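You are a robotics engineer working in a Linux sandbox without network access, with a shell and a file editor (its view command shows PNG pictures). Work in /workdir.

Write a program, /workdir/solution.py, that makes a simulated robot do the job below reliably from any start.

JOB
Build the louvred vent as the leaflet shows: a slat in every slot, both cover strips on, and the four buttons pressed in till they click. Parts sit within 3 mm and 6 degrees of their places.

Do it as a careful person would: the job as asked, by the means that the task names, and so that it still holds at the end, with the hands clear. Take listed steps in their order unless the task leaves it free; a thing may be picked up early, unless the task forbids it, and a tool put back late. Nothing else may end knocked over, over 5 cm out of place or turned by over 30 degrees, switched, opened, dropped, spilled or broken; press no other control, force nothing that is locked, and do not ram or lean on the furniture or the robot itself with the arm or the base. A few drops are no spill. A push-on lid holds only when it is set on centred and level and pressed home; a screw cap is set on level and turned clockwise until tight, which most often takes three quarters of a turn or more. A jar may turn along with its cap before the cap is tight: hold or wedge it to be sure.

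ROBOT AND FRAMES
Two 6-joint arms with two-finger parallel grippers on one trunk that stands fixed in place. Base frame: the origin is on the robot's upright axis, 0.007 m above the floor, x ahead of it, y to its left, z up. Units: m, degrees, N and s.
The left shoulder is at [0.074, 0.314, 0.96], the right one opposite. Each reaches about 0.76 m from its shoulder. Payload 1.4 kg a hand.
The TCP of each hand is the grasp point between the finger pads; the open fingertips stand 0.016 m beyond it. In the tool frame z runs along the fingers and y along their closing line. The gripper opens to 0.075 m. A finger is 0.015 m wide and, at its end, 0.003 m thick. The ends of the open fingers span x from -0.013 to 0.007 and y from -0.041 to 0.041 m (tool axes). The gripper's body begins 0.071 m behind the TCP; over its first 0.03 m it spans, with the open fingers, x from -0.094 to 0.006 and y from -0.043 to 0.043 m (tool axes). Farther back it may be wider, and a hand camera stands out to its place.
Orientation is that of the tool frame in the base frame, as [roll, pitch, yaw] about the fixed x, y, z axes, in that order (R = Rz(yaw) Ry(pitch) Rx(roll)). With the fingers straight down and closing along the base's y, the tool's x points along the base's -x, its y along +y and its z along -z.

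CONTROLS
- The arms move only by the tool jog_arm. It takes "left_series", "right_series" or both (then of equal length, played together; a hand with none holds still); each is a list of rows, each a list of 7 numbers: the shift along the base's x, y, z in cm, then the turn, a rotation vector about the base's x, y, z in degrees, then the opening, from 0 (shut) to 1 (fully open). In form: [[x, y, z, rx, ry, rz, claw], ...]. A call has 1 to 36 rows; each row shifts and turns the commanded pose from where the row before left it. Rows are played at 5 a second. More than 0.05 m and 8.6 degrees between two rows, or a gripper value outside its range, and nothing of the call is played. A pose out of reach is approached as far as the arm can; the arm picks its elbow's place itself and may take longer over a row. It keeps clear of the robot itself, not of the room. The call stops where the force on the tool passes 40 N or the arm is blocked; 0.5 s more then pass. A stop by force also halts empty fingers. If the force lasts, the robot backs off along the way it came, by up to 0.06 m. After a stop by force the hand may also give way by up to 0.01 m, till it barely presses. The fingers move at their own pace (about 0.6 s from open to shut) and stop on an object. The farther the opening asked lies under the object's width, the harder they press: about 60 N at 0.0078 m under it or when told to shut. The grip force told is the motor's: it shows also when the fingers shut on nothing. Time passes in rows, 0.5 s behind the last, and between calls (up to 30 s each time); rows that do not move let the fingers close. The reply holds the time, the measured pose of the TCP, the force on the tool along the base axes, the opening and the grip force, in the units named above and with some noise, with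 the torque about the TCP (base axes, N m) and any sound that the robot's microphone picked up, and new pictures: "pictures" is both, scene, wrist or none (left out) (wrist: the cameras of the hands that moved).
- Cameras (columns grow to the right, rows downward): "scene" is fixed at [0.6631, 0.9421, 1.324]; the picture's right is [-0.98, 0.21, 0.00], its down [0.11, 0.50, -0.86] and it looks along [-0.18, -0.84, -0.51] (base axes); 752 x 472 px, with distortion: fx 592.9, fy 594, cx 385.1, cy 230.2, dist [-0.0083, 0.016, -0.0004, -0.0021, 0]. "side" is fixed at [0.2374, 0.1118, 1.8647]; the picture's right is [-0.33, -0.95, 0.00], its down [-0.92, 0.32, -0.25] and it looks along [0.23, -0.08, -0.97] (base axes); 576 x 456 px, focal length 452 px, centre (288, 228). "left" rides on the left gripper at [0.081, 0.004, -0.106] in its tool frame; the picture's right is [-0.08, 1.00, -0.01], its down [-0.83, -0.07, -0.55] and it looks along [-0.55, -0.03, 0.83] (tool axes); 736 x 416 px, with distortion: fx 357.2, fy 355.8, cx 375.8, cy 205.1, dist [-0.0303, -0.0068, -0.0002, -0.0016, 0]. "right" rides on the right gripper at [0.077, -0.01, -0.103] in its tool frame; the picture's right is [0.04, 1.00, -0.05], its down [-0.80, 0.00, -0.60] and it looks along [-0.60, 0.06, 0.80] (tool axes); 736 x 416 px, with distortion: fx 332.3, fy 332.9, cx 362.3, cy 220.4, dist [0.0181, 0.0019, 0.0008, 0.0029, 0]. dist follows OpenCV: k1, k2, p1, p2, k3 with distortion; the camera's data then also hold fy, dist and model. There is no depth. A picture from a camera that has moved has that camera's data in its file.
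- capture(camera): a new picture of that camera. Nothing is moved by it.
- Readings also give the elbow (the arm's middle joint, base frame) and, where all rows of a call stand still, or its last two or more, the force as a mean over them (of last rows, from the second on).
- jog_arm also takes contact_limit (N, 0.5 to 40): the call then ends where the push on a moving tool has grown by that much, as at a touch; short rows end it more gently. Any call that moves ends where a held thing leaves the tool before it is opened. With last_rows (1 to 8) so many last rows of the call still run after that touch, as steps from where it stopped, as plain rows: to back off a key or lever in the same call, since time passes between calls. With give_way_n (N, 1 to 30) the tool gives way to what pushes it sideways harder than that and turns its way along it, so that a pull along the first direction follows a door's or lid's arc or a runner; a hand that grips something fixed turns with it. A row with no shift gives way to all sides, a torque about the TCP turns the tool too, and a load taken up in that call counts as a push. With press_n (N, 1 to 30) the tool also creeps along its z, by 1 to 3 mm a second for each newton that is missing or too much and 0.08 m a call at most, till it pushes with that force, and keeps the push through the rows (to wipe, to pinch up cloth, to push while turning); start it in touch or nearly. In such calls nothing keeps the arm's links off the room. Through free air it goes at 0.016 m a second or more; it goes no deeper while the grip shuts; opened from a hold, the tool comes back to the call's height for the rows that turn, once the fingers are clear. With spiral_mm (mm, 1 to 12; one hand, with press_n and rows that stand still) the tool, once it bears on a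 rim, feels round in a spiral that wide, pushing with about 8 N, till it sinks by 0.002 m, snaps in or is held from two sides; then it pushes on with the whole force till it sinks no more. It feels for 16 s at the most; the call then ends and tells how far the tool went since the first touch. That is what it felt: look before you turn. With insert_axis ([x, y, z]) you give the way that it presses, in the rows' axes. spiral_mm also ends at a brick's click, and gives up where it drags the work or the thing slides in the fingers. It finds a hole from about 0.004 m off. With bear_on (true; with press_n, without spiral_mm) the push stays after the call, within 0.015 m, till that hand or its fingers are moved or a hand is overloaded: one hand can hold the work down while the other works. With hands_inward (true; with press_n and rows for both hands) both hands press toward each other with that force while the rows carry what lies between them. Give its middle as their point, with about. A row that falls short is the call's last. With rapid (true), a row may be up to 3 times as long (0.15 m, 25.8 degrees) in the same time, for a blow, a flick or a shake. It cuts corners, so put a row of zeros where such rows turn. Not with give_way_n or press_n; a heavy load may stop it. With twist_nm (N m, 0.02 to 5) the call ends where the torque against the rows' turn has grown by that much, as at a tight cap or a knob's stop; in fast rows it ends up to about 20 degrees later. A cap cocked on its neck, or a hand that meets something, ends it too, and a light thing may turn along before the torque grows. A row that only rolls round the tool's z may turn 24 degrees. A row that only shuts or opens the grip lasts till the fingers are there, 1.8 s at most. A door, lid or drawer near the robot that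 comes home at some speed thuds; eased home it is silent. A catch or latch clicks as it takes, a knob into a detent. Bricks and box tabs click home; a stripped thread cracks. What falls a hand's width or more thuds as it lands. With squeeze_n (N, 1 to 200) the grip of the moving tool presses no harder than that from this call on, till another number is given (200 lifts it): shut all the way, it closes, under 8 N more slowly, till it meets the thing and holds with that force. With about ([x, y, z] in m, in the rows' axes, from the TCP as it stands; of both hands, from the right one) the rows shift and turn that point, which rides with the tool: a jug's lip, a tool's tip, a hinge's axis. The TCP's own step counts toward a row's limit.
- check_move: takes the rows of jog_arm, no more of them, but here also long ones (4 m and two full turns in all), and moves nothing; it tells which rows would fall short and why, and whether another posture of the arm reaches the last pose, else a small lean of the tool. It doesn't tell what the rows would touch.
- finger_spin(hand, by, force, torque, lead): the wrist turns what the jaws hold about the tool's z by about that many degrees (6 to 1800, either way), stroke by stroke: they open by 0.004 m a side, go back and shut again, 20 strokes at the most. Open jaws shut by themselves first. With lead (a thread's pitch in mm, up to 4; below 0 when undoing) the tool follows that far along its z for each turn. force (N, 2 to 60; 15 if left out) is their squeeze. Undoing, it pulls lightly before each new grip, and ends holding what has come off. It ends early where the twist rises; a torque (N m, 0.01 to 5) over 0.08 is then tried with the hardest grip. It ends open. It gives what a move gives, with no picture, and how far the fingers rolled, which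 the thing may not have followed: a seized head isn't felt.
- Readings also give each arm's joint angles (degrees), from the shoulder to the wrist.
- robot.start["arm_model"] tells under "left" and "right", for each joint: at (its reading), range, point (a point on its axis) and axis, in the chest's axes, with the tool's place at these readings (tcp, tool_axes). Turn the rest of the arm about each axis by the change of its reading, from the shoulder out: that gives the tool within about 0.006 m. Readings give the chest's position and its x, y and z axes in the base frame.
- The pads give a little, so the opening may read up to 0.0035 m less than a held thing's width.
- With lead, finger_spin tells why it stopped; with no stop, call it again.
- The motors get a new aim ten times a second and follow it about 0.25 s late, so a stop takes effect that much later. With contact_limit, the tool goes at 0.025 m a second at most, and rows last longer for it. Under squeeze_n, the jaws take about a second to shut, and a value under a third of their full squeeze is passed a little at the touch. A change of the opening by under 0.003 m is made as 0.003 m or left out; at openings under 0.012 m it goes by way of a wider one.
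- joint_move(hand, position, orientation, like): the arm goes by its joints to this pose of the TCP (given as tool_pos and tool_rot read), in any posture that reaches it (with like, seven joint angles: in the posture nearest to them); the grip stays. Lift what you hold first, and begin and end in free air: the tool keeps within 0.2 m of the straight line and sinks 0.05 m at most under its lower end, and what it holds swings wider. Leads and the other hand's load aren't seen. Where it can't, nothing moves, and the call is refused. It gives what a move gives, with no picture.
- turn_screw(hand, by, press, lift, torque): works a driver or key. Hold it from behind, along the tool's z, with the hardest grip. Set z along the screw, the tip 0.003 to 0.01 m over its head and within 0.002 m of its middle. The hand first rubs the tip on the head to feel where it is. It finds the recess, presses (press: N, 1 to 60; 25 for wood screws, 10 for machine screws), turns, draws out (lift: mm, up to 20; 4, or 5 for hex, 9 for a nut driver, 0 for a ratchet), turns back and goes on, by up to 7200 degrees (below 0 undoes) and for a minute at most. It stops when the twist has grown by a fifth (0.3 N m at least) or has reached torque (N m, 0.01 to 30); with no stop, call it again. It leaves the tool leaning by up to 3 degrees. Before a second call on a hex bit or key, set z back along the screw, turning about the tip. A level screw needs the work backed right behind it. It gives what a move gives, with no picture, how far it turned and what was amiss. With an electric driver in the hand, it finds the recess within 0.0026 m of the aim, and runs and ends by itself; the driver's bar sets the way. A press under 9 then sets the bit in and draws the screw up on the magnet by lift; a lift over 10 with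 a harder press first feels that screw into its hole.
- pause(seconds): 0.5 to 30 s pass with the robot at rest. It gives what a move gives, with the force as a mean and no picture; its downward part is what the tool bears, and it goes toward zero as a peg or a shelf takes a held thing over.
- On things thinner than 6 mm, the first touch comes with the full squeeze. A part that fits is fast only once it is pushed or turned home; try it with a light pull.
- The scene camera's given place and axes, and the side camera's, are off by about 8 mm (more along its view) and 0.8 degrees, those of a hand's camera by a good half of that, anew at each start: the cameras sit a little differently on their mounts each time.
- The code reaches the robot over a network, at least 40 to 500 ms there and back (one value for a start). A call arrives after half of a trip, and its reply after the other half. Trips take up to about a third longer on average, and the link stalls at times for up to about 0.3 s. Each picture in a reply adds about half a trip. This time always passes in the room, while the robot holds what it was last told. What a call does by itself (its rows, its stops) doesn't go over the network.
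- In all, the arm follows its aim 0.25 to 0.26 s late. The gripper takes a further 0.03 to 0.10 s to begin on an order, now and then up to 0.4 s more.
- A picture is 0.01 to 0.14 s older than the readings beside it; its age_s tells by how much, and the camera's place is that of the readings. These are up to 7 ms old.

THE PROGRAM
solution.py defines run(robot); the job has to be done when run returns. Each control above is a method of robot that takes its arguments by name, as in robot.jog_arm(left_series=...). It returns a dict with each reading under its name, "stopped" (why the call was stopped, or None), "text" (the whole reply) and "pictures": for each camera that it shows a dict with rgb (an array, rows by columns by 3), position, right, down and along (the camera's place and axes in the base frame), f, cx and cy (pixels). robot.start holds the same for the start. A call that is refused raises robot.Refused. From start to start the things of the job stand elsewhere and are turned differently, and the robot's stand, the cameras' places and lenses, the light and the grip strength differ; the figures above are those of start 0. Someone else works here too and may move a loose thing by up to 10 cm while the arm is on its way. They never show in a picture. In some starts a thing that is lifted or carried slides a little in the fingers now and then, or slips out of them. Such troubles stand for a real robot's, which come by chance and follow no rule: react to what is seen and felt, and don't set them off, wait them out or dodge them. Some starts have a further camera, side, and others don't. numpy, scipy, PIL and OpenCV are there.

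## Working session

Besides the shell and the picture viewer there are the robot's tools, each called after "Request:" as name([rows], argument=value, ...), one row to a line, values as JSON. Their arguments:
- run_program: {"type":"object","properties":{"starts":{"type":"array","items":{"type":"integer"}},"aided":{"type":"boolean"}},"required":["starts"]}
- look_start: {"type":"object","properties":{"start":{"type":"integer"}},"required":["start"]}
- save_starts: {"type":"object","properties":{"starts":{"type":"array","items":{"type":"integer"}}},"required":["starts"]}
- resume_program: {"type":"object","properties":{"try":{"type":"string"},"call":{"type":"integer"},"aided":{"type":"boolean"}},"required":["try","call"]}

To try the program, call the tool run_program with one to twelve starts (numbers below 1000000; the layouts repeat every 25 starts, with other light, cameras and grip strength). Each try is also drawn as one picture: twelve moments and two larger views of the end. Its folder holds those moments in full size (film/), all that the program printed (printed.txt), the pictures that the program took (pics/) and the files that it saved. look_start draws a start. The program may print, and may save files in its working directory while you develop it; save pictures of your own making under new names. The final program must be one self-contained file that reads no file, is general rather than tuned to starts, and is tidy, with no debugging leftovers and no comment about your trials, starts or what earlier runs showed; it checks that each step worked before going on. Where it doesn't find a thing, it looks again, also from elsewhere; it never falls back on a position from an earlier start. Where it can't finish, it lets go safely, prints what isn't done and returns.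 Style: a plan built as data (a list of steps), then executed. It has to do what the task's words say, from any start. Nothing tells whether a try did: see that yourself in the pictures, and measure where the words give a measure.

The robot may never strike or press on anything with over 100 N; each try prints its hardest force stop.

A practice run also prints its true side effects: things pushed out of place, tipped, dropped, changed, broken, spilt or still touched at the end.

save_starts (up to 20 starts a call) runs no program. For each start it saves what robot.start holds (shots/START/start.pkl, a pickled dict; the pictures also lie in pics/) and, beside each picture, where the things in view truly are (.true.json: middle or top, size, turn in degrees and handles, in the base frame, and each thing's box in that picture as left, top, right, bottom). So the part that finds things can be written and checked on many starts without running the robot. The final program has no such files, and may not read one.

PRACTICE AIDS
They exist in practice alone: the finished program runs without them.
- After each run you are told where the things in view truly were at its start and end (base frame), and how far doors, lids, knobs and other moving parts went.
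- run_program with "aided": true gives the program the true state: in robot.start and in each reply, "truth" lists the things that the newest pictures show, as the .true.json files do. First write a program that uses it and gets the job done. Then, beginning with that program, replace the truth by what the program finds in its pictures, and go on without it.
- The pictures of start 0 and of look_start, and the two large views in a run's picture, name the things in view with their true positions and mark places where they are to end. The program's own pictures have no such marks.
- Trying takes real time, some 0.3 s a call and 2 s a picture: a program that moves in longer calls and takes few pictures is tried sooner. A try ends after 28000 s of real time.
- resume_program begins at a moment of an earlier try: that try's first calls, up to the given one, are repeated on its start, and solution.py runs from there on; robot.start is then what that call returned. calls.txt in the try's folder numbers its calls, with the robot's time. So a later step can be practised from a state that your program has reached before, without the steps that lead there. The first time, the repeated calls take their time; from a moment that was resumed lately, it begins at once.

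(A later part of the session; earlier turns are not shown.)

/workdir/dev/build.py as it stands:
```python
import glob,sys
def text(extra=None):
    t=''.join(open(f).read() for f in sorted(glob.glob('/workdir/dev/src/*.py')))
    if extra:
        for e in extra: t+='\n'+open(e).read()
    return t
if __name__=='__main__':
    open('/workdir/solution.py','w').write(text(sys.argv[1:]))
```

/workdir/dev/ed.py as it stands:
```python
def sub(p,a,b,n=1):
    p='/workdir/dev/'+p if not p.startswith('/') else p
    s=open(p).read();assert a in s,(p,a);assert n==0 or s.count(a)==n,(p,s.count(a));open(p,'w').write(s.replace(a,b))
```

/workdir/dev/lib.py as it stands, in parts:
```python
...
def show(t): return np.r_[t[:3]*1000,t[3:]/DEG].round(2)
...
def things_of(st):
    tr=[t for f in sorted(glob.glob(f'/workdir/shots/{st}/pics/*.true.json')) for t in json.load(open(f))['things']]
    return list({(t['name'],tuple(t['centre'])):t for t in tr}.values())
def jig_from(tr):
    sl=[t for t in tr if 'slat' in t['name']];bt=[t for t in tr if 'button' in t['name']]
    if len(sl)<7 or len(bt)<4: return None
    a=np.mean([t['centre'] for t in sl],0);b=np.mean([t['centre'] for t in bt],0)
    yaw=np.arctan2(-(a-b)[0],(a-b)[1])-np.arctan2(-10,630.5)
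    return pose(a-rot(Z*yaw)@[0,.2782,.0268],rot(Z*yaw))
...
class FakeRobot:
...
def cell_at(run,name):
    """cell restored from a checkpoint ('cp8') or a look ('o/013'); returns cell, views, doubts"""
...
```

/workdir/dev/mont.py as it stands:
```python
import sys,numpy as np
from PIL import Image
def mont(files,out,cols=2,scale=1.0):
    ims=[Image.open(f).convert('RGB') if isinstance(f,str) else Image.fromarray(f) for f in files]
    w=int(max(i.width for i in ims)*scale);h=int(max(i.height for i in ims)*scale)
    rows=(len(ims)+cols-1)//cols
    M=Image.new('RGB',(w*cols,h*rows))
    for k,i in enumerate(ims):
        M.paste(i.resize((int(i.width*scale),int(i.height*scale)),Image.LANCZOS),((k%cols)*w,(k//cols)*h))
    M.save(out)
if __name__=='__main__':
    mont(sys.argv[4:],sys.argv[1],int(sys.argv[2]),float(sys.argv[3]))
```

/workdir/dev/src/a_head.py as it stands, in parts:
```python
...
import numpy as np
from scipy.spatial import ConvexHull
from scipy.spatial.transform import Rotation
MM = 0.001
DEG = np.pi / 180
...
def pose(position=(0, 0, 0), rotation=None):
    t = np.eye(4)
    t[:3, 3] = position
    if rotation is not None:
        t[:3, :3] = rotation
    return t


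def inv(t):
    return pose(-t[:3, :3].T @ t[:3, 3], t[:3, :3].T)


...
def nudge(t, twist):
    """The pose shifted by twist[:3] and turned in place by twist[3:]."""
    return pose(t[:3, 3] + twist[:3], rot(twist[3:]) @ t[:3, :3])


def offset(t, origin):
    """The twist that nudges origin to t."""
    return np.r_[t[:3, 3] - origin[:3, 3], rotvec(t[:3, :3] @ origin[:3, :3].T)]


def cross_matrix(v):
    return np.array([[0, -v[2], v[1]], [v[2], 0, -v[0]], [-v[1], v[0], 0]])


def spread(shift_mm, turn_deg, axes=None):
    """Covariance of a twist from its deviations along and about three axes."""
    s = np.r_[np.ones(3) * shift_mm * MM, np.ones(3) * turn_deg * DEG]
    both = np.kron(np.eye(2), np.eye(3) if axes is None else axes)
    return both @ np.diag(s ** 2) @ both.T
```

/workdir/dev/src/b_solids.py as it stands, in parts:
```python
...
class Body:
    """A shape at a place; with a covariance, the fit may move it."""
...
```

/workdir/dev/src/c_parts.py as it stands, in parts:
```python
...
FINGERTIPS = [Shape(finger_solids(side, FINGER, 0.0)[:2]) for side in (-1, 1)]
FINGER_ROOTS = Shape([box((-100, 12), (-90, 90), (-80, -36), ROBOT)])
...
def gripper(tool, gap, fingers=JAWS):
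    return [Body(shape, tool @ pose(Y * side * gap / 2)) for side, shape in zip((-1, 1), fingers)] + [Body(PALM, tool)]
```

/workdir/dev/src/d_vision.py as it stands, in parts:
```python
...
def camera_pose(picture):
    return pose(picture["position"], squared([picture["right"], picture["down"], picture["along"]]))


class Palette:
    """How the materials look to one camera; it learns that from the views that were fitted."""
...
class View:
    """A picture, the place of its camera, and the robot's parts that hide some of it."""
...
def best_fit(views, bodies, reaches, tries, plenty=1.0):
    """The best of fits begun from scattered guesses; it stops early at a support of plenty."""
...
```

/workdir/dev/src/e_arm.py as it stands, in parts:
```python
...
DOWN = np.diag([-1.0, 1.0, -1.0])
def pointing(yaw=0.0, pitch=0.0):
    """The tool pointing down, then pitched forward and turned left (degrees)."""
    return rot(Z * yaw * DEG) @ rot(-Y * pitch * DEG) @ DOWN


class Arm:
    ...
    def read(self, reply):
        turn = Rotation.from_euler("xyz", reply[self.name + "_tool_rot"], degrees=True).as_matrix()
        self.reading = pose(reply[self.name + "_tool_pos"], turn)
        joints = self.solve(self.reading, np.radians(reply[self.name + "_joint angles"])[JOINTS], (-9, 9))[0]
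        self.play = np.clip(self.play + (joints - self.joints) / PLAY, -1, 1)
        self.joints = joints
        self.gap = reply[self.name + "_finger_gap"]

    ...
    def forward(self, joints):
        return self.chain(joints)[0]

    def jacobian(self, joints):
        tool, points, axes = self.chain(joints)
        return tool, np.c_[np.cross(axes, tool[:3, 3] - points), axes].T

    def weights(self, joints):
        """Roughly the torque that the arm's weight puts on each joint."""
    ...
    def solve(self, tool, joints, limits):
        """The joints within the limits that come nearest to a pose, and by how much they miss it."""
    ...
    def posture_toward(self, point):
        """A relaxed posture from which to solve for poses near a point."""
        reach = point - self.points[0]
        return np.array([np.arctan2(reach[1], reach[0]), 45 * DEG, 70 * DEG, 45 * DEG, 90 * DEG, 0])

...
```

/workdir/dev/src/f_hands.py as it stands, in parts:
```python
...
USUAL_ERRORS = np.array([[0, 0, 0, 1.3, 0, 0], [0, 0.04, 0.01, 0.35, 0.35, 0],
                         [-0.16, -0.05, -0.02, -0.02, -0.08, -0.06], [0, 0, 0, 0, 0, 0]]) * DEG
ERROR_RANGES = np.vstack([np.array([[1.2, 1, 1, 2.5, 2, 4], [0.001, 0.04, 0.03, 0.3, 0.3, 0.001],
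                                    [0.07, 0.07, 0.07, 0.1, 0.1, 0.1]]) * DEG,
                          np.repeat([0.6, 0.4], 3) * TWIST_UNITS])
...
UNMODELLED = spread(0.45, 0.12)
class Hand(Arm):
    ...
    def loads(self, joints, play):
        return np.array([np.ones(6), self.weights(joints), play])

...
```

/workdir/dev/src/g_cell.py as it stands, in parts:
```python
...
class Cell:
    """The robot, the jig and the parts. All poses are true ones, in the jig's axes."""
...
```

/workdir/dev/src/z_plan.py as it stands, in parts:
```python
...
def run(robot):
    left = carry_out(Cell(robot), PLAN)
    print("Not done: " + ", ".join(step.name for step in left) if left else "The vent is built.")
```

```bash
cd /workdir && cat > /tmp/full3.py <<'E'
exec(open('/workdir/dev/lib.py').read())
from scipy.optimize import least_squares
def fitarm(run,name,at,norm,damp=0,verbose=False,x0=None):
    cell,_,_=cell_at(run,'cp_end');O0=[o for o in pickle.load(open(f'/tmp/wide_{run}.pkl','rb')) if o['s']>.57 and o['h']==name];O=[]
    for o in sorted(O0,key=lambda o:-o['s']):
        if not any(np.abs(l['q']-o['q']).max()<.03 for l in O): O.append(o)
    O.sort(key=lambda o:o['q'][2])
    J=jig_from(things_of(int(run.split('start')[1])));h=getattr(cell,name)
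    L=[h.loads(o['q'],o['play']) for o in O];W=[np.linalg.cholesky(np.linalg.inv(o['cov']+UNMODELLED)).T for o in O]
    sd=np.r_[np.array([1,1,1,8,8,8])*DEG,ERROR_RANGES[1:3].ravel(),np.ones(3)*1*MM,np.ones(3)*.4*DEG,np.ones(3)*40*MM,np.ones(3)*1*DEG,.05,np.ones(3)*1*MM]
    mu=np.r_[np.zeros(6),USUAL_ERRORS[1:].ravel(),np.zeros(6),.15 if norm==np.inf else .185,0,0,0]
    def res(x,raw=False):
        p=mu+x*sd;E=p[:24].reshape(4,6);r=[]
        B=pose(h.points[0])@nudge(np.eye(4),np.r_[p[31:34],p[27:30]])@pose(-h.points[0])
        for o,l,w in zip(O,L,W):
            e0=(E[:3]*l).sum(0);dq=0
            for it in range(4 if at else 1):
                dq=np.linalg.solve(h.jacobian(o['q']+at*(e0+dq))[1],np.r_[p[24:27],0,0,0]);dq*=min(1,p[30]/(np.linalg.norm(dq,norm)+1e-12))
            c=inv(J)@B@h.forward(o['q']+e0+dq)@nudge(np.eye(4),E[3])@h.mount
            e=offset(o['seen'],c);r.append(e if raw else w@e)
        return np.array(r) if raw else np.r_[np.concatenate(r),x]
    x=np.zeros(len(sd));x[24]=x0 or 0
    s=least_squares(res,x,max_nfev=10);p=mu+s.x*sd;R=res(s.x,True)
    print(run,name[0],'at',at,'norm',norm,len(O),'cost %.0f'%s.cost,'rms',show(np.sqrt(np.median(R**2,0))*1.48),'\n   off',np.degrees(p[:6]).round(1),'mount',show(p[18:24]).round(1),'shift/tilt',show(p[24:30]).round(1),'cap %.3f'%p[30],(p[31:]*1000).round(1),flush=True)
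if __name__=='__main__':
  for at in (0,.5,1):
    for norm in (np.inf,2): fitarm(*sys.argv[1:3],at,norm,x0=.5)
E
python3 /tmp/full3.py 015_start3 left | sed 's/  */ /g'> /tmp/a.txt & cd /workdir; python3 /tmp/full3.py 015_start0 right | sed 's/  */ /g'; wait; cat /tmp/a.txt
```

```text
015_start0 r at 0 norm inf 24 cost 62 rms [0.39 0.51 0.6 0.08 0.16 0.1 ] 
 off [-0. -0.2 -0. 3.9 0.5 -1.1] mount [-0.6 0.2 -1.5 -0. -0.4 -0. ] shift/tilt [16.6 3. -0.1 0.1 -0.5 -0. ] cap 0.168 [ 0.4 -0.7 -1. ]
015_start0 r at 0 norm 2 24 cost 62 rms [0.35 0.52 0.59 0.08 0.16 0.1 ] 
 off [-0. -0.2 -0. 4. 0.5 -1.1] mount [-0.6 0.2 -1.5 -0. -0.4 -0. ] shift/tilt [16.6 3. -0.1 0.1 -0.5 -0. ] cap 0.208 [ 0.4 -0.7 -1. ]
015_start0 r at 0.5 norm inf 24 cost 70 rms [0.62 0.7 0.6 0.08 0.17 0.1 ] 
 off [-0. -0.4 0.3 3.7 0.4 -1.1] mount [-0.6 0.4 -1.4 -0. -0.4 -0. ] shift/tilt [15.3 3.6 0.4 0.1 -0.5 -0. ] cap 0.153 [ 1.8 -1.1 -1.5]
015_start0 r at 0.5 norm 2 24 cost 70 rms [0.62 0.7 0.6 0.08 0.17 0.1 ] 
 off [-0. -0.4 0.3 3.7 0.4 -1.1] mount [-0.5 0.4 -1.4 -0. -0.4 -0. ] shift/tilt [15.3 3.6 0.4 0.1 -0.5 -0. ] cap 0.189 [ 1.7 -1.1 -1.5]
015_start0 r at 1 norm inf 24 cost 81 rms [0.81 0.72 0.6 0.09 0.19 0.1 ] 
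 off [-0.1 -0.6 0.9 3.3 0.4 -1.2] mount [-0.4 0.5 -1.2 -0. -0.4 -0.1] shift/tilt [14.9 3.8 1.1 0.1 -0.4 -0.1] cap 0.140 [ 2.7 -0.5 -1.4]
015_start0 r at 1 norm 2 24 cost 81 rms [0.83 0.72 0.61 0.09 0.19 0.1 ] 
 off [-0.1 -0.6 0.9 3.3 0.4 -1.2] mount [-0.4 0.5 -1.2 -0. -0.4 -0.1] shift/tilt [14.9 3.8 1.1 0.1 -0.4 -0.1] cap 0.173 [ 2.7 -0.5 -1.5]
015_start3 l at 0 norm inf 23 cost 269 rms [0.55 1.16 0.57 0.19 0.13 0.34] 
 off [-0.1 1. -1.7 6.5 -1.3 1.1] mount [-1.7 -0.4 -0.2 0.2 0. 0. ] shift/tilt [25.2 10.7 -3.6 0.4 -0.9 0.1] cap 0.150 [-4.9 -7.4 0.6]
015_start3 l at 0 norm 2 23 cost 309 rms [0.64 1.18 0.75 0.15 0.13 0.42] 
 off [ 0. 1. -1.7 6.9 -1.3 1.3] mount [-1.9 -0.6 0.5 0.2 -0. 0.1] shift/tilt [21.9 8.6 -3.5 0.5 -0.9 -0. ] cap 0.175 [-2.3 -3.7 -0.2]
015_start3 l at 0.5 norm inf 23 cost 239 rms [0.66 0.93 0.86 0.18 0.15 0.37] 
 off [-0.1 0.8 -1.4 6.5 -1.3 1.1] mount [-1.7 -0.7 0.2 0.2 -0. 0.1] shift/tilt [24.9 11.2 -2.8 0.4 -0.8 0.1] cap 0.178 [-5. -7.3 -0.9]
015_start3 l at 0.5 norm 2 23 cost 246 rms [0.65 1.08 0.88 0.18 0.16 0.37] 
 off [-0.1 0.9 -1.4 6.5 -1.3 1.1] mount [-1.7 -0.7 0.2 0.2 -0. 0.1] shift/tilt [25.3 11. -2.6 0.4 -0.8 0.1] cap 0.234 [-5.4 -7.2 -0.9]
015_start3 l at 1 norm inf 23 cost 219 rms [0.68 1.03 1.05 0.17 0.18 0.31] 
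 off [-0.1 0.7 -1.4 6.6 -1.4 1.1] mount [-1.7 -1.3 0.7 0.2 -0.1 0.2] shift/tilt [22.2 10.5 -2.9 0.3 -0.8 0.1] cap 0.190 [-4. -6.1 -1.7]
015_start3 l at 1 norm 2 23 cost 221 rms [0.63 1.04 1.08 0.18 0.18 0.31] 
 off [-0.1 0.7 -1.4 6.6 -1.4 1.1] mount [-1.7 -1.3 0.7 0.2 -0.1 0.2] shift/tilt [22.3 10.3 -2.7 0.3 -0.8 0.1] cap 0.247 [-4.2 -5.8 -1.8]
```

```bash
cd /workdir && cat > /tmp/full3.py <<'E'
exec(open('/workdir/dev/lib.py').read())
from scipy.optimize import least_squares
def fitarm(run,name,at,norm,damp=0,verbose=False,x0=None):
    cell,_,_=cell_at(run,'cp_end');O0=[o for o in pickle.load(open(f'/tmp/wide_{run}.pkl','rb')) if o['s']>.57 and o['h']==name];O=[]
    for o in sorted(O0,key=lambda o:-o['s']):
        if not any(np.abs(l['q']-o['q']).max()<.03 for l in O): O.append(o)
    O.sort(key=lambda o:o['q'][2])
    J=jig_from(things_of(int(run.split('start')[1])));h=getattr(cell,name)
    L=[h.loads(o['q'],o['play']) for o in O];W=[np.linalg.cholesky(np.linalg.inv(o['cov']+UNMODELLED)).T for o in O]
    sd=np.r_[np.array([3,2,2,8,8,8])*DEG,ERROR_RANGES[1:3].ravel(),np.ones(3)*1*MM,np.ones(3)*.4*DEG,np.ones(3)*40*MM,np.ones(3)*3*DEG,.05,np.ones(3)*.5*MM]
    mu=np.r_[np.zeros(6),USUAL_ERRORS[1:].ravel(),np.zeros(6),.15 if norm==np.inf else .185,0,0,0]
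    def res(x,raw=False):
        p=mu+x*sd;E=p[:24].reshape(4,6);r=[]
        B=pose(p[31:34])
        for o,l,w in zip(O,L,W):
            e0=(E[:3]*l).sum(0);dq=0
            for it in range(4 if at>0 else 1):
                T,Jm=h.jacobian(o['q']+abs(at)*(e0+dq))
                dq=np.linalg.solve(Jm,np.r_[p[24:27]+np.cross(p[27:30],T[:3,3]-h.points[1]),p[27:30]]);dq*=min(1,p[30]/(np.linalg.norm(dq,norm)+1e-12))
            c=inv(J)@B@h.forward(o['q']+e0+dq)@nudge(np.eye(4),E[3])@h.mount
            e=offset(o['seen'],c);r.append(e if raw else w@e)
        return np.array(r) if raw else np.r_[np.concatenate(r),x]
    x=np.zeros(len(sd));x[24]=x0 or 0
    s=least_squares(res,x,max_nfev=12);p=mu+s.x*sd;R=res(s.x,True)
    print(run,name[0],'at',at,'norm',norm,len(O),'cost %.0f'%s.cost,'rms',show(np.sqrt(np.median(R**2,0))*1.48),'\n   off',np.degrees(p[:6]).round(1),'mount',show(p[18:24]).round(1),'shift/tilt',show(p[24:30]).round(1),'cap %.3f'%p[30],(p[31:]*1000).round(1),flush=True)
    if verbose: print('   sag',np.degrees(p[6:12]).round(3),'play',np.degrees(p[12:18]).round(2))
if __name__=='__main__':
  for at in (0,-1,.5,1):
    for norm in (np.inf,2): fitarm(*sys.argv[1:3],at,norm,x0=.5)
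E
python3 /tmp/full3.py 015_start3 left | sed 's/  */ /g'> /tmp/a.txt & cd /workdir; python3 /tmp/full3.py 015_start0 right | sed 's/  */ /g'; wait; cat /tmp/a.txt
```

```text
015_start0 r at 0 norm inf 24 cost 50 rms [0.35 0.48 0.61 0.06 0.1 0.1 ] 
 off [-0.1 -0.1 -0.1 4.2 0.5 -1. ] mount [-0.6 -0. -1.8 -0. -0.4 0. ] shift/tilt [17. 2.3 -3.7 0.2 -0.7 0.2] cap 0.160 [ 0. -0. 0.]
015_start0 r at 0 norm 2 24 cost 50 rms [0.39 0.49 0.61 0.06 0.11 0.1 ] 
 off [-0.1 -0.1 -0.1 4.2 0.5 -1.1] mount [-0.6 -0. -1.8 -0. -0.4 0. ] shift/tilt [16.9 2.3 -3.6 0.2 -0.7 0.2] cap 0.194 [-0. -0. 0.]
015_start0 r at -1 norm inf 24 cost 51 rms [0.32 0.47 0.64 0.07 0.12 0.09] 
 off [-0.1 -0.2 -0.2 4.2 0.5 -1. ] mount [-0.6 0. -1.8 -0. -0.4 -0. ] shift/tilt [16.6 2.2 -3.4 0.2 -0.6 0.2] cap 0.158 [ 0. -0.1 -0. ]
015_start0 r at -1 norm 2 24 cost 52 rms [0.36 0.47 0.64 0.07 0.12 0.09] 
 off [-0.1 -0.2 -0.2 4.2 0.5 -1. ] mount [-0.6 0. -1.8 -0. -0.4 -0. ] shift/tilt [16.6 2.2 -3.4 0.2 -0.6 0.2] cap 0.192 [ 0. -0.1 -0. ]
015_start0 r at 0.5 norm inf 24 cost 58 rms [0.61 0.63 0.49 0.08 0.1 0.09] 
 off [-0.2 -0.2 0.2 3.7 0.5 -1.1] mount [-0.6 0.2 -1.8 -0. -0.4 -0. ] shift/tilt [16. 3. -3.2 0.2 -0.6 0.2] cap 0.149 [ 0.7 -0.3 -0. ]
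015_start0 r at 0.5 norm 2 24 cost 58 rms [0.61 0.62 0.48 0.08 0.1 0.09] 
 off [-0.2 -0.2 0.2 3.7 0.5 -1.1] mount [-0.6 0.2 -1.8 -0. -0.4 -0. ] shift/tilt [16. 3. -3.2 0.2 -0.6 0.2] cap 0.181 [ 0.7 -0.3 -0. ]
015_start0 r at 1 norm inf 24 cost 68 rms [0.53 0.78 0.56 0.09 0.11 0.09] 
 off [-0.3 -0.1 0.3 3.6 0.4 -1.1] mount [-0.6 0.2 -1.8 -0. -0.4 -0. ] shift/tilt [15.3 2.4 -3.5 0.2 -0.7 0.2] cap 0.147 [ 1.1 -0.2 0. ]
015_start0 r at 1 norm 2 24 cost 68 rms [0.54 0.77 0.56 0.09 0.11 0.09] 
 off [-0.3 -0.1 0.3 3.6 0.4 -1.1] mount [-0.6 0.2 -1.7 -0. -0.4 -0. ] shift/tilt [15.3 2.4 -3.5 0.2 -0.7 0.2] cap 0.178 [ 1.1 -0.2 -0. ]
015_start3 l at 0 norm inf 23 cost 23 rms [0.37 0.58 0.55 0.08 0.09 0.09] 
 off [ 2.2 0.5 -0.3 6.1 -1.2 1. ] mount [-0.7 -0.2 -0.9 0. 0.1 0. ] shift/tilt [22.6 1.3 -6.3 0.1 -1.1 2.7] cap 0.142 [ 0.2 -0. 0.1]
015_start3 l at 0 norm 2 23 cost 24 rms [0.38 0.64 0.55 0.08 0.08 0.08] 
 off [ 2.3 0.5 -0.2 6.2 -1.3 1. ] mount [-0.7 -0.1 -0.9 0. 0.1 0. ] shift/tilt [23. 1.3 -6.6 0.1 -1.1 2.8] cap 0.183 [ 0.1 -0. 0.2]
015_start3 l at -1 norm inf 23 cost 24 rms [0.32 0.6 0.58 0.07 0.1 0.08] 
 off [ 2.2 0.4 -0.4 6.1 -1.3 1. ] mount [-0.8 -0.2 -0.8 0. 0.1 0. ] shift/tilt [22.1 0.5 -6. 0.1 -0.9 2.6] cap 0.142 [0.1 0. 0.1]
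015_start3 l at -1 norm 2 23 cost 25 rms [0.31 0.62 0.58 0.07 0.1 0.07] 
 off [ 2.3 0.3 -0.3 6.2 -1.3 1. ] mount [-0.7 -0.2 -0.9 0. 0.1 0. ] shift/tilt [22.4 0.5 -6.3 0.1 -1. 2.8] cap 0.184 [-0. 0.1 0.1]
015_start3 l at 0.5 norm inf 23 cost 27 rms [0.31 0.52 0.64 0.08 0.07 0.08] 
 off [ 1.8 0.5 -0.2 6.1 -1.3 1. ] mount [-0.8 -0.4 -0.6 0. 0.1 0. ] shift/tilt [21.8 1.7 -6.8 0.1 -1.1 2.4] cap 0.146 [ 0.4 -0.1 0.1]
015_start3 l at 0.5 norm 2 23 cost 28 rms [0.35 0.54 0.61 0.09 0.06 0.08] 
 off [ 1.9 0.4 -0.2 6.1 -1.3 1. ] mount [-0.8 -0.4 -0.6 0. 0.1 0. ] shift/tilt [22. 1.7 -7. 0.1 -1.1 2.4] cap 0.184 [ 0.3 -0. 0.1]
015_start3 l at 1 norm inf 23 cost 36 rms [0.31 0.6 0.82 0.08 0.07 0.08] 
 off [ 1.5 0.5 -0.3 6.1 -1.3 1. ] mount [-0.9 -0.6 -0.4 0. 0.1 0.1] shift/tilt [20.3 2.2 -7.7 0.1 -1.1 2. ] cap 0.140 [ 0.8 -0.1 0.3]
015_start3 l at 1 norm 2 23 cost 37 rms [0.33 0.59 0.83 0.08 0.07 0.08] 
 off [ 1.5 0.5 -0.3 6.1 -1.3 1. ] mount [-0.9 -0.6 -0.4 0. 0.1 0.1] shift/tilt [20.4 2.1 -7.7 0.1 -1.1 2. ] cap 0.177 [ 0.7 -0. 0.3]
```

```bash
cd /workdir && python3 - <<'E'
s=open('/tmp/full3.py').read()
s=s.replace("    if verbose: print(","    pickle.dump((p,),open(f'/tmp/p_{run}_{name}.pkl','wb'))\n    if verbose: print(").replace("np.ones(3)*3*DEG,.05,","np.ones(3)*3*DEG,.0001,")
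s=s[:s.index("if __name__")]+"for run in sys.argv[1:]:\n  for name in ('left','right'): fitarm(run,name,0,np.inf,verbose=True)\n"
open('/tmp/full4.py','w').write(s)
E
python3 /tmp/full4.py 015_start0 015_start1 | sed 's/  */ /g'> /tmp/a.txt & cd /workdir; python3 /tmp/full4.py 015_start3 015_start4 | sed 's/  */ /g'; wait; cat /tmp/a.txt
cat > /tmp/field.py <<'E'
exec(open('/workdir/dev/lib.py').read())
res={}
for run in ('015_start0','015_start1','015_start3','015_start4'):
  for name in ('left','right'):
    cell,_,_=cell_at(run,'cp_end');h=getattr(cell,name);p,=pickle.load(open(f'/tmp/p_{run}_{name}.pkl','rb'));E=p[:24].reshape(4,6)
    for key in itertools.product((.25,.35,.45,.55),(.1,.2,.3,.4),(.78,.88,.98),(-15,0,15,30)):
        x,y,z,pit=key;P=np.array([x,y*h.side,z]);q,m=h.solve(pose(P,pointing(0,pit)),h.posture_toward(P),h.limits)
        if m>1e-3: continue
        T,Jm=h.jacobian(q);dq=np.linalg.solve(Jm,np.r_[p[24:27]+np.cross(p[27:30],T[:3,3]-h.points[1]),p[27:30]]);dq*=min(1,.15/np.abs(dq).max())
        e=h.forward(q+dq+(E[:3]*h.loads(q,np.zeros(6))).sum(0))[:3,3]-P
        res.setdefault(key,[]).append(e*1000)
L=sorted((np.sqrt(np.mean(np.square(v))*3),k,np.mean(v,0),np.std(v,0)) for k,v in res.items() if len(v)==8)
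for l in L[:12]+L[20::25]: print(round(l[0],1),l[1],l[2].round(1),l[3].round(1))
E
python3 /tmp/field.py
```

```text
015_start3 l at 0 norm inf 23 cost 24 rms [0.41 0.54 0.49 0.09 0.1 0.09] 
 off [ 2.2 0.5 -0.1 6.1 -1.2 1. ] mount [-0.8 -0.1 -0.9 0. 0.1 0. ] shift/tilt [23.4 1.1 -6. 0.1 -1.1 2.7] cap 0.150 [-0.1 -0. -0.1]
 sag [ 0. 0.03 0.01 0.38 0.47 -0. ] play [-0.14 -0.03 -0.01 -0.01 -0.02 -0.04]
015_start3 r at 0 norm inf 24 cost 63 rms [0.5 0.81 0.6 0.07 0.14 0.05] 
 off [ 1.2 -0.1 0.4 -2.4 0.5 3. ] mount [-0.6 -0.2 -1.3 0.1 -0.2 0. ] shift/tilt [-9.4 -1.2 2.8 -0.2 -0.6 -1.3] cap 0.150 [ 0.1 0.1 -0. ]
 sag [0. 0.04 0.02 0.29 0.82 0. ] play [-0.12 -0.02 -0.02 -0.02 -0.03 0. ]
015_start4 l at 0 norm inf 20 cost 14 rms [0.3 0.36 0.31 0.05 0.06 0.06] 
 off [-1. 1.2 0.1 0.8 -1.3 -4.1] mount [-0.1 -0.2 -0.3 -0. 0.2 0. ] shift/tilt [ 4.1 -2.1 0.8 -0.1 -1.4 -0.5] cap 0.150 [ 0.4 -0.1 0.2]
 sag [-0. 0.02 0. 0.48 0.59 0. ] play [-0.15 -0.03 -0.03 0.01 -0.02 -0.01]
015_start4 r at 0 norm inf 21 cost 39 rms [0.4 0.48 0.34 0.1 0.12 0.09] 
 off [-0.1 -0.4 0.5 -3.2 -0.9 0.4] mount [-0.6 0. -0.4 0.3 -0.2 -0. ] shift/tilt [-10.3 -1.6 5.3 -0.4 -0.3 -0.1] cap 0.150 [-0.1 -0. -0. ]
 sag [-0. 0.04 0.01 0.33 0.8 0. ] play [-0.12 -0.02 -0. -0.01 -0.06 -0.01]
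015_start0 l at 0 norm inf 22 cost 21 rms [0.27 0.32 0.27 0.07 0.05 0.04] 
 off [ 0.1 0.7 0.1 0.8 0.2 -7.5] mount [-0.6 -0.1 -1.2 0.1 -0.1 0. ] shift/tilt [ 3.6 -4.5 -0.2 -0.1 -1.2 -0.1] cap 0.150 [-0.2 0.1 -0.1]
 sag [-0. 0.04 -0. 0.39 0.49 0. ] play [-0.12 -0.02 0.01 0.03 -0.07 -0.04]
015_start0 r at 0 norm inf 24 cost 50 rms [0.35 0.43 0.59 0.06 0.11 0.09] 
 off [-0.2 -0. -0.2 4.2 0.5 -1.1] mount [-0.6 0. -1.8 -0. -0.4 -0. ] shift/tilt [16.3 2.2 -3.8 0.2 -0.7 0.2] cap 0.150 [0.2 0.1 0.1]
 sag [0. 0.05 0.02 0.38 0.86 0. ] play [-0.12 -0.04 -0.01 -0.02 -0.07 -0.02]
015_start1 l at 0 norm inf 26 cost 43 rms [0.43 0.36 0.46 0.07 0.08 0.05] 
 off [-0.2 0.7 -0. -1. 1.5 -0.5] mount [-0.8 0.1 -0.8 -0.3 -0.1 -0. ] shift/tilt [-4.8 -2.3 0. -0.2 -1.1 -0.6] cap 0.150 [ 0.1 -0.1 0.1]
 sag [-0. 0.02 0. 0.21 0.47 0. ] play [-0.15 0. 0. 0.02 -0.06 -0.04]
015_start1 r at 0 norm inf 27 cost 35 rms [0.29 0.4 0.3 0.07 0.09 0.09] 
 off [ 1.3 0.4 0.3 -3.7 0.1 1. ] mount [-1.2 -0.2 -0.8 0.1 -0.4 0. ] shift/tilt [-14.1 0. 3.2 0.1 -1. -1.5] cap 0.150 [ 0.2 -0.1 0.1]
 sag [0. 0.04 0.02 0.53 0.7 0. ] play [-0.12 -0.01 -0.01 0.01 -0.04 -0.02]
1.6 (0.35, 0.3, 0.88, 0) [-0.4 -0.   1.2] [0.5 0.6 0.5]
1.6 (0.45, 0.3, 0.88, 0) [-0.8 -0.1  0.9] [0.8 0.6 0.4]
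1.6 (0.45, 0.3, 0.78, 0) [-0.7 -0.2  1. ] [0.5 0.7 0.5]
1.7 (0.25, 0.3, 0.88, 0) [-0.2 -0.1  1.1] [0.5 1.  0.6]
1.7 (0.35, 0.3, 0.98, 0) [-0.6  0.1  1.2] [0.7 0.7 0.5]
1.8 (0.35, 0.3, 0.78, 0) [-0.2 -0.2  1.4] [0.5 0.7 0.6]
1.9 (0.25, 0.3, 0.98, 0) [-0.6  0.1  1.1] [0.6 1.1 0.5]
1.9 (0.25, 0.3, 0.78, 0) [ 0.2 -0.2  1.3] [0.6 1.  0.7]
3.0 (0.45, 0.2, 0.88, 0) [-0.8  1.1  0.6] [1.  2.4 0.3]
3.1 (0.45, 0.2, 0.78, 0) [-0.6  1.1  0.8] [0.6 2.7 0.4]
3.6 (0.35, 0.3, 0.88, -15) [ 0.2 -0.   1.1] [1.1 0.6 3.2]
3.7 (0.35, 0.2, 0.88, 0) [-0.2  1.6  1. ] [0.6 3.1 0.5]
3.9 (0.35, 0.3, 0.88, 15) [-1.1 -0.   1. ] [0.5 0.6 3.5]
5.3 (0.45, 0.4, 0.98, 15) [-1.4 -1.3  0.5] [0.8 3.2 3.6]
6.9 (0.25, 0.2, 0.88, 15) [-0.4  2.7  0.5] [1.3 5.1 3.3]
7.7 (0.45, 0.2, 0.98, 30) [-1.6  1.6  0.1] [0.7 3.2 6.6]
8.7 (0.35, 0.4, 0.88, 30) [-1.4 -2.1  0.3] [1.5 4.7 6.7]
13.1 (0.25, 0.1, 0.78, 30) [ 1.   4.9 -0.4] [5.2 9.3 5.6]
```

```bash
cd /workdir
cat > dev/src/f_hands.py <<'E'


# ---------------------------------------------------------------- calibration
# A hand's errors, in rows of six: joint offsets, sag per N m, backlash, the twist about the shoulder
# by which the arm was trued up, and its camera's twist about the TCP.

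TWIST_UNITS = np.repeat([MM, DEG], 3)
ERROR_UNITS = np.vstack([np.full((3, 6), DEG), TWIST_UNITS, TWIST_UNITS])
USUAL_ERRORS = ERROR_UNITS * [[0, 0.3, 0.1, 0, 0, 0], [0, 0.035, 0.01, 0.37, 0.7, 0],
                              [-0.13, -0.02, -0.01, 0, -0.05, -0.03], [0] * 6, [-0.6, 0, -1, 0, -0.1, 0]]
ERROR_RANGES = ERROR_UNITS * [[1.3, 0.7, 0.5, 3.7, 1.4, 3.7], [0.001, 0.02, 0.02, 0.2, 0.3, 0.001],
                              [0.04, 0.04, 0.04, 0.05, 0.06, 0.06], [30, 30, 30, 3, 3, 3], [0.6] * 3 + [0.4] * 3]
JIG_RANGES = TWIST_UNITS * [300, 300, 100, 0.2, 0.2, 30]
TRUEING_LIMIT = 0.15     # near full stretch the trueing shrinks, so that it turns no joint by more than this
UNMODELLED = spread(0.45, 0.12)


def swing(arm, turn=np.eye(3)):
    """Takes a twist in turned axes to the twist that it gives at the end of a lever arm."""
    return np.block([[turn, -cross_matrix(arm) @ turn], [np.zeros((3, 3)), turn]])


class Hand(Arm):
    """An arm with its camera, the errors of its readings, and the part it holds."""

    def __init__(self, name, start):
        super().__init__(name, start)
        self.firmness, self.usual = self.foreknowledge()
        self.errors = self.usual.copy()
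        self.palette = Palette()
        self.mount = self.find_mount(start["pictures"][name])
        self.part, self.grip, self.width = None, None, 0.0
        self.adrift = True

    def foreknowledge(self):
        """How firmly and where the errors are expected: they cancel for a tool that points down ahead of the arm."""
        firmness = np.diag(ERROR_RANGES.ravel() ** -2)
        pull = firmness @ USUAL_ERRORS.ravel()
        for place in itertools.product((0.25, 0.45), [self.points[0, 1]], (0.78, 0.95)):
            joints, _ = self.solve(pose(place, DOWN), self.posture_toward(np.array(place)), self.limits)
            rates = self.jacobian(joints)[1][:3] @ self.influences(joints, np.zeros(6)) / (1.5 * MM)
            firmness[:24, :24] += rates.T @ rates
        return firmness, np.linalg.solve(firmness, pull)

    def find_mount(self, picture):
        """Where the camera sits on the tool, from the fingertips' outline in its picture."""
        told = inv(self.reading) @ camera_pose(picture)
        view = View(picture, self.palette, told, spread(4, 0.4), [Body(FINGER_ROOTS, inv(told))])
        best_fit([view], gripper(np.eye(4), self.gap, FINGERTIPS)[:2], (20, 10, 4), tries=5)
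        return view.place

    def influences(self, joints, play):
        """How each of the arm's errors turns the joints."""
        tool, jacobian = self.jacobian(joints)
        trueing = np.linalg.solve(jacobian + 1e-9 * np.eye(6), swing(tool[:3, 3] - self.points[1]))
        return np.hstack([np.eye(6), np.diag(self.weights(joints)), np.diag(play), trueing])

    def deviation(self, influences):
        """How far the joints are from their readings, and how that changes with the errors."""
        rates = influences.copy()
        trueing = rates[:, 18:] @ self.errors[18:24]
        most = np.abs(trueing).argmax()
        if abs(trueing[most]) > TRUEING_LIMIT:
            share = TRUEING_LIMIT / abs(trueing[most])
            rates[:, 18:] = share * (rates[:, 18:] - np.outer(trueing / trueing[most], rates[most, 18:]))
            trueing = share * trueing
        return rates[:, :18] @ self.errors[:18] + trueing, rates

    def error_at(self, joints):
        return self.deviation(self.influences(joints, self.play))[0]

    def camera_on_tool(self):
        return nudge(np.eye(4), self.errors[24:]) @ self.mount


class Calibration:
    """The jig's place and both hands' errors, fitted to all that the cameras have seen."""

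    def __init__(self, hands):
        self.hands = hands
        self.jig = np.eye(4)
        self.sightings = []
        self.firmness = block_diag(np.diag(JIG_RANGES ** -2), *(hand.firmness for hand in hands))
        self.covariance = np.linalg.inv(self.firmness)

    def knows(self, hand):
        return any(sighting[0] is hand for sighting in self.sightings)

    def tool(self, hand, joints=None):
        """Where the tool truly is, in the jig's axes."""
        joints = hand.joints if joints is None else joints
        return inv(self.jig) @ hand.forward(joints + hand.error_at(joints))

    def joints_for(self, hand, tool, margin, near=None):
        """The readings, a margin inside their limits, that bring the tool nearest to a pose; and its miss."""
        goal = self.jig @ tool
        joints = hand.posture_toward(goal[:3, 3]) if near is None else near
        error = hand.error_at(joints)
        for _ in range(2):
            limits = hand.limits + [np.maximum(error + margin, 0), np.minimum(error - margin, 0)]
            true, miss = hand.solve(goal, joints + error, limits)
            if miss > 0.03:
                return true - error, miss
            error = hand.error_at(true - hand.error_at(true - error))
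            joints = true - error
        return joints, miss

    def camera(self, hand, joints, influences):
        """The camera's pose in the jig's axes, and how it moves with each unknown."""
        error, by_error = hand.deviation(influences)
        tool, jacobian = hand.jacobian(joints + error)
        camera = tool @ hand.camera_on_tool()
        arm, first = camera[:3, 3] - tool[:3, 3], 6 + 30 * self.hands.index(hand)
        rates = np.zeros((6, len(self.firmness)))
        rates[:, :6] = -swing(camera[:3, 3] - self.jig[:3, 3])
        rates[:, first:first + 30] = np.hstack([swing(arm) @ jacobian @ by_error, swing(arm, tool[:3, :3])])
        return inv(self.jig) @ camera, np.kron(np.eye(2), self.jig[:3, :3].T) @ rates

    def expect(self, hand):
        """Where the hand's camera should be now, and the covariance of that."""
        camera, rates = self.camera(hand, hand.joints, hand.influences(hand.joints, hand.play))
        return camera, rates @ self.covariance @ rates.T + UNMODELLED

    def add(self, hand, seen, covariance):
        if not self.sightings:
            self.jig = self.expect(hand)[0] @ inv(seen)
        self.sightings.append((hand, hand.joints, hand.influences(hand.joints, hand.play), seen,
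                               np.linalg.inv(covariance + UNMODELLED)))
        for trust in (1e4, 1e3, 100, 20) if len(self.sightings) < 20 else (60, 20):
            self.refit(trust)

    def refit(self, trust):
        tilt = np.cross(Z, self.jig[:3, 2])
        strain = np.r_[0, 0, 0, tilt, np.ravel([hand.errors - hand.usual for hand in self.hands])]
        normal, pull = self.firmness.copy(), -self.firmness @ strain
        for hand, joints, influences, seen, weight in self.sightings:
            camera, rates = self.camera(hand, joints, influences)
            error = offset(seen, camera)
            weight = weight / (1 + error @ weight @ error / trust)
            normal += rates.T @ weight @ rates
            pull += rates.T @ weight @ error
        self.covariance = np.linalg.inv(normal)
        step = self.covariance @ pull
        self.jig = nudge(self.jig, step[:6])
        for hand, change in zip(self.hands, step[6:].reshape(-1, 30)):
            hand.errors += change
E
python3 - <<'E'
exec(open('/workdir/dev/ed.py').read())
sub('src/a_head.py',"from scipy.spatial import ConvexHull","from scipy.linalg import block_diag\nfrom scipy.spatial import ConvexHull")
E
cat > /tmp/replay.py <<'E'
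exec(open('/workdir/dev/lib.py').read())
for run in sys.argv[1:]:
    cell=Cell(FakeRobot(pickle.load(open(f'/workdir/runs/{run}/start.pkl','rb'))));O=[o for o in pickle.load(open(f'/tmp/wide_{run}.pkl','rb')) if o['s']>.57]
    J=jig_from(things_of(int(run.split('start')[1])));R=[]
    for i,o in enumerate(O):
        h=getattr(cell,o['h']);h.joints,h.play=o['q'],o['play'];c,cov=cell.calibration.expect(h);e=offset(o['seen'],c);m=np.sqrt(e@np.linalg.solve(cov+o['cov'],e)/6)
        if 0<i<10 or m>1.8: print(o['n'],o['h'][0],show(e).round(1),'sd',show(np.sqrt(np.diag(cov))).round(1)[:3],'m %.1f'%m,round(o['s'],2),np.degrees(o['q']).round())
        if i>=12: R.append(e)
        cell.calibration.add(h,o['seen'],o['cov'])
    print(run,'rms',show(np.sqrt(np.mean(np.square(R),0))),'jig',show(offset(cell.calibration.jig,J)))
E
python3 /tmp/replay.py 015_start0 015_start1 | sed 's/  */ /g'> /tmp/a.txt & cd /workdir; python3 /tmp/replay.py 015_start3 015_start4 | sed 's/  */ /g'; wait; cat /tmp/a.txt
```

```text
001 l [-563.9 -38.5 -751.1 0.8 6.7 -4.6] sd [315.4 369.8 100. ] m 3.3 0.69 [17. 45. 37. 80. 92. 5.]
002 l [ 0.4 2.8 -0.8 0.1 -0.1 0.6] sd [2.6 2.5 1.8] m 0.7 0.74 [ 19. 42. 53. 62. 80. -35.]
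003 l [-0.5 -1.2 0.1 -0.1 0.2 -0.2] sd [1.2 1.1 0.9] m 0.6 0.69 [ 16. 52. 46. 64. 63. -68.]
004 l [-0.5 2.2 0.6 -0. -0.2 0.6] sd [2.1 1.6 1.2] m 0.9 0.69 [ 3. 34. 71. 56. 98. 22.]
005 l [-0.8 -0.7 -0.6 0.1 0. 0.1] sd [2. 1.4 0.9] m 0.5 0.65 [ 16. 22. 96. 28. 103. 17.]
006 r [-5.8 9.4 -1.3 1.2 -2. -3.1] sd [6.5 7.6 3.3] m 0.5 0.69 [25. 44. 49. 67. 90. 2.]
007 r [ 0.7 -1.1 -0.7 0.2 -0. -0.1] sd [1. 1.1 1. ] m 0.5 0.7 [ 24. 50. 48. 58. 68. -39.]
008 r [ 0.1 1. 0.2 -0.1 0. 0. ] sd [0.9 0.9 0.8] m 0.5 0.68 [ 23. 53. 55. 45. 57. -46.]
009 r [ 0.3 1.5 -0.1 -0. -0. -0.1] sd [1.2 0.9 0.9] m 0.6 0.68 [ 15. 40. 67. 50. 100. 20.]
010 r [-0.4 -0.1 -0.2 0.1 -0.1 0.1] sd [0.7 0.7 0.6] m 0.4 0.66 [23. 43. 66. 43. 98. 13.]
048 r [ 0.6 -2.6 1.2 0.2 0.1 0.3] sd [0.5 0.5 0.6] m 2.3 0.63 [32. 63. 49. 25. 71. 42.]
015_start3 rms [0.58 0.81 0.66 0.08 0.12 0.1 ] jig [ 0.45 0.86 -0.78 0.11 0.02 0. ]
001 l [-553.6 -6.9 -746.4 0.9 1.3 -2.1] sd [314.8 357.2 100. ] m 3.1 0.64 [20. 27. 75. 54. 93. 7.]
002 l [ 4. 1.6 -1.2 -0.6 -0.9 0. ] sd [3.8 1.8 1.5] m 0.6 0.7 [ 24. 50. 41. 71. 79. -32.]
003 l [ 0.2 0.9 0.2 -0. 0. 0.1] sd [2.2 1.4 1.9] m 0.3 0.65 [ 21. 64. 26. 78. 63. -64.]
004 l [-0.7 0.8 0.4 -0.3 -0. 0.1] sd [1.6 1. 1. ] m 0.5 0.67 [ 8. 45. 55. 65. 96. 24.]
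005 l [-0.2 0.6 0.1 -0.1 0.1 0. ] sd [0.8 0.8 0.8] m 0.4 0.6 [ 20. 30. 89. 31. 100. 20.]
006 r [-6.4 2.6 -1.2 1.7 -2.3 -0.8] sd [6.3 6.8 2.9] m 0.4 0.71 [23. 30. 71. 60. 94. 8.]
007 r [ 0.1 0.8 -0.6 0. -0.1 0.2] sd [2.2 1.3 1.9] m 0.4 0.72 [ 28. 53. 36. 74. 86. -10.]
008 r [ 0.4 -0.4 -0.9 0.1 0.1 -0. ] sd [1.1 1.2 1. ] m 0.4 0.71 [ 23. 53. 49. 58. 69. -41.]
009 r [ 0. -0. 0.5 0. 0. -0.1] sd [1.2 1. 1. ] m 0.3 0.69 [10. 44. 57. 69. 97. 25.]
010 r [ 0.2 -0.2 -0.1 0. 0.2 -0.1] sd [0.8 0.7 0.7] m 0.5 0.63 [ 22. 31. 86. 38. 102. 20.]
015_start4 rms [0.57 0.61 0.56 0.09 0.13 0.12] jig [-0.33 0.26 -0.85 0.07 -0.04 -0.08]
001 l [-515.9 -70.2 -741. 1.6 0.6 -13.8] sd [325.1 358.7 100.1] m 3.2 0.68 [ 9. 35. 62. 72. 91. 8.]
002 l [ 7.1 -1. -1.4 0. -1.4 0.2] sd [4.1 1.5 1.2] m 0.8 0.72 [ 15. 35. 70. 58. 78. -29.]
003 l [ 0.3 -0.1 -0.3 -0.1 0.1 0. ] sd [1. 1. 0.8] m 0.2 0.67 [ 12. 44. 65. 59. 61. -62.]
004 l [-1.5 0. -0.4 0. -0. -0. ] sd [1.5 1. 1. ] m 0.4 0.68 [-4. 33. 78. 54. 94. 24.]
005 l [ 0.1 -0.2 0.4 0. 0. -0. ] sd [0.8 0.8 0.7] m 0.3 0.61 [ 9. 21. 104. 25. 97. 21.]
006 r [ 6.3 -9.8 1.9 -2.1 3. 0.9] sd [6.7 8.6 3.1] m 0.6 0.68 [33. 37. 60. 58. 94. 12.]
007 r [-0.2 0.1 -0.4 0. 0.3 -0. ] sd [1. 1.1 0.9] m 0.3 0.67 [ 32. 41. 65. 44. 72. -29.]
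008 r [ 0.9 -0.8 -0.8 0. -0.1 -0.1] sd [2.2 4.5 2.6] m 0.3 0.66 [ 34. 60. 35. 57. 70. -37.]
009 r [-0. 0.7 -0.1 -0.2 -0.2 0.1] sd [1.4 1.1 1. ] m 0.4 0.7 [20. 53. 41. 69. 97. 29.]
010 r [ 0.3 0.2 -0.7 -0. 0.1 0.1] sd [0.7 0.7 0.7] m 0.6 0.64 [ 32. 38. 77. 34. 102. 24.]
015_start0 rms [0.54 0.65 0.49 0.07 0.1 0.11] jig [ 0.71 -0.91 -0.8 0.07 0. -0.09]
001 l [-545.1 -33.2 -751.2 1.3 -1.9 -6.7] sd [318.2 354. 100. ] m 3.2 0.67 [17. 23. 80. 56. 91. 8.]
002 l [-2.4 -0.9 0.7 0.2 0.3 -0.1] sd [3.1 2.5 1.4] m 0.5 0.72 [ 19. 46. 48. 70. 77. -32.]
003 l [-0.5 -0.8 -0.4 -0. 0.1 -0.1] sd [0.9 1.2 0.8] m 0.4 0.68 [ 15. 55. 43. 71. 60. -65.]
004 l [-0.4 0.7 0.3 -0.3 0.1 -0. ] sd [1.5 1. 1. ] m 0.5 0.68 [ 3. 38. 67. 63. 94. 24.]
005 l [ 0. 0.2 -0.1 -0. 0. -0.1] sd [0.8 0.8 0.7] m 0.2 0.63 [15. 26. 94. 34. 99. 20.]
006 r [-2.6 5.7 -2.5 1.4 -3.6 -0.9] sd [6.6 7.4 3.1] m 0.6 0.71 [25. 43. 49. 70. 91. 2.]
007 r [-0.2 -0.2 -0.4 0.2 0. 0. ] sd [1. 1.1 0.9] m 0.3 0.7 [ 23. 49. 48. 62. 68. -40.]
008 r [0.6 0. 0.1 0. 0.1 0.1] sd [0.9 0.9 0.8] m 0.4 0.67 [ 22. 53. 53. 49. 56. -48.]
009 r [ 0.3 0.1 0.5 0.1 0.1 -0.1] sd [1.2 0.9 0.9] m 0.3 0.7 [ 16. 39. 68. 52. 101. 21.]
010 r [-0.2 -0.6 -0.5 -0. 0.1 0. ] sd [0.7 0.7 0.6] m 0.5 0.67 [24. 42. 68. 44. 98. 14.]
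046 l [-1.4 -1.5 0.9 0.2 -0.3 0.1] sd [0.6 0.5 0.5] m 1.8 0.76 [18. 69. 31. 47. 88. 0.]
015_start1 rms [0.46 0.58 0.46 0.07 0.12 0.09] jig [ 0.31 -0.32 -0.3 0.08 0.01 -0.09]
```

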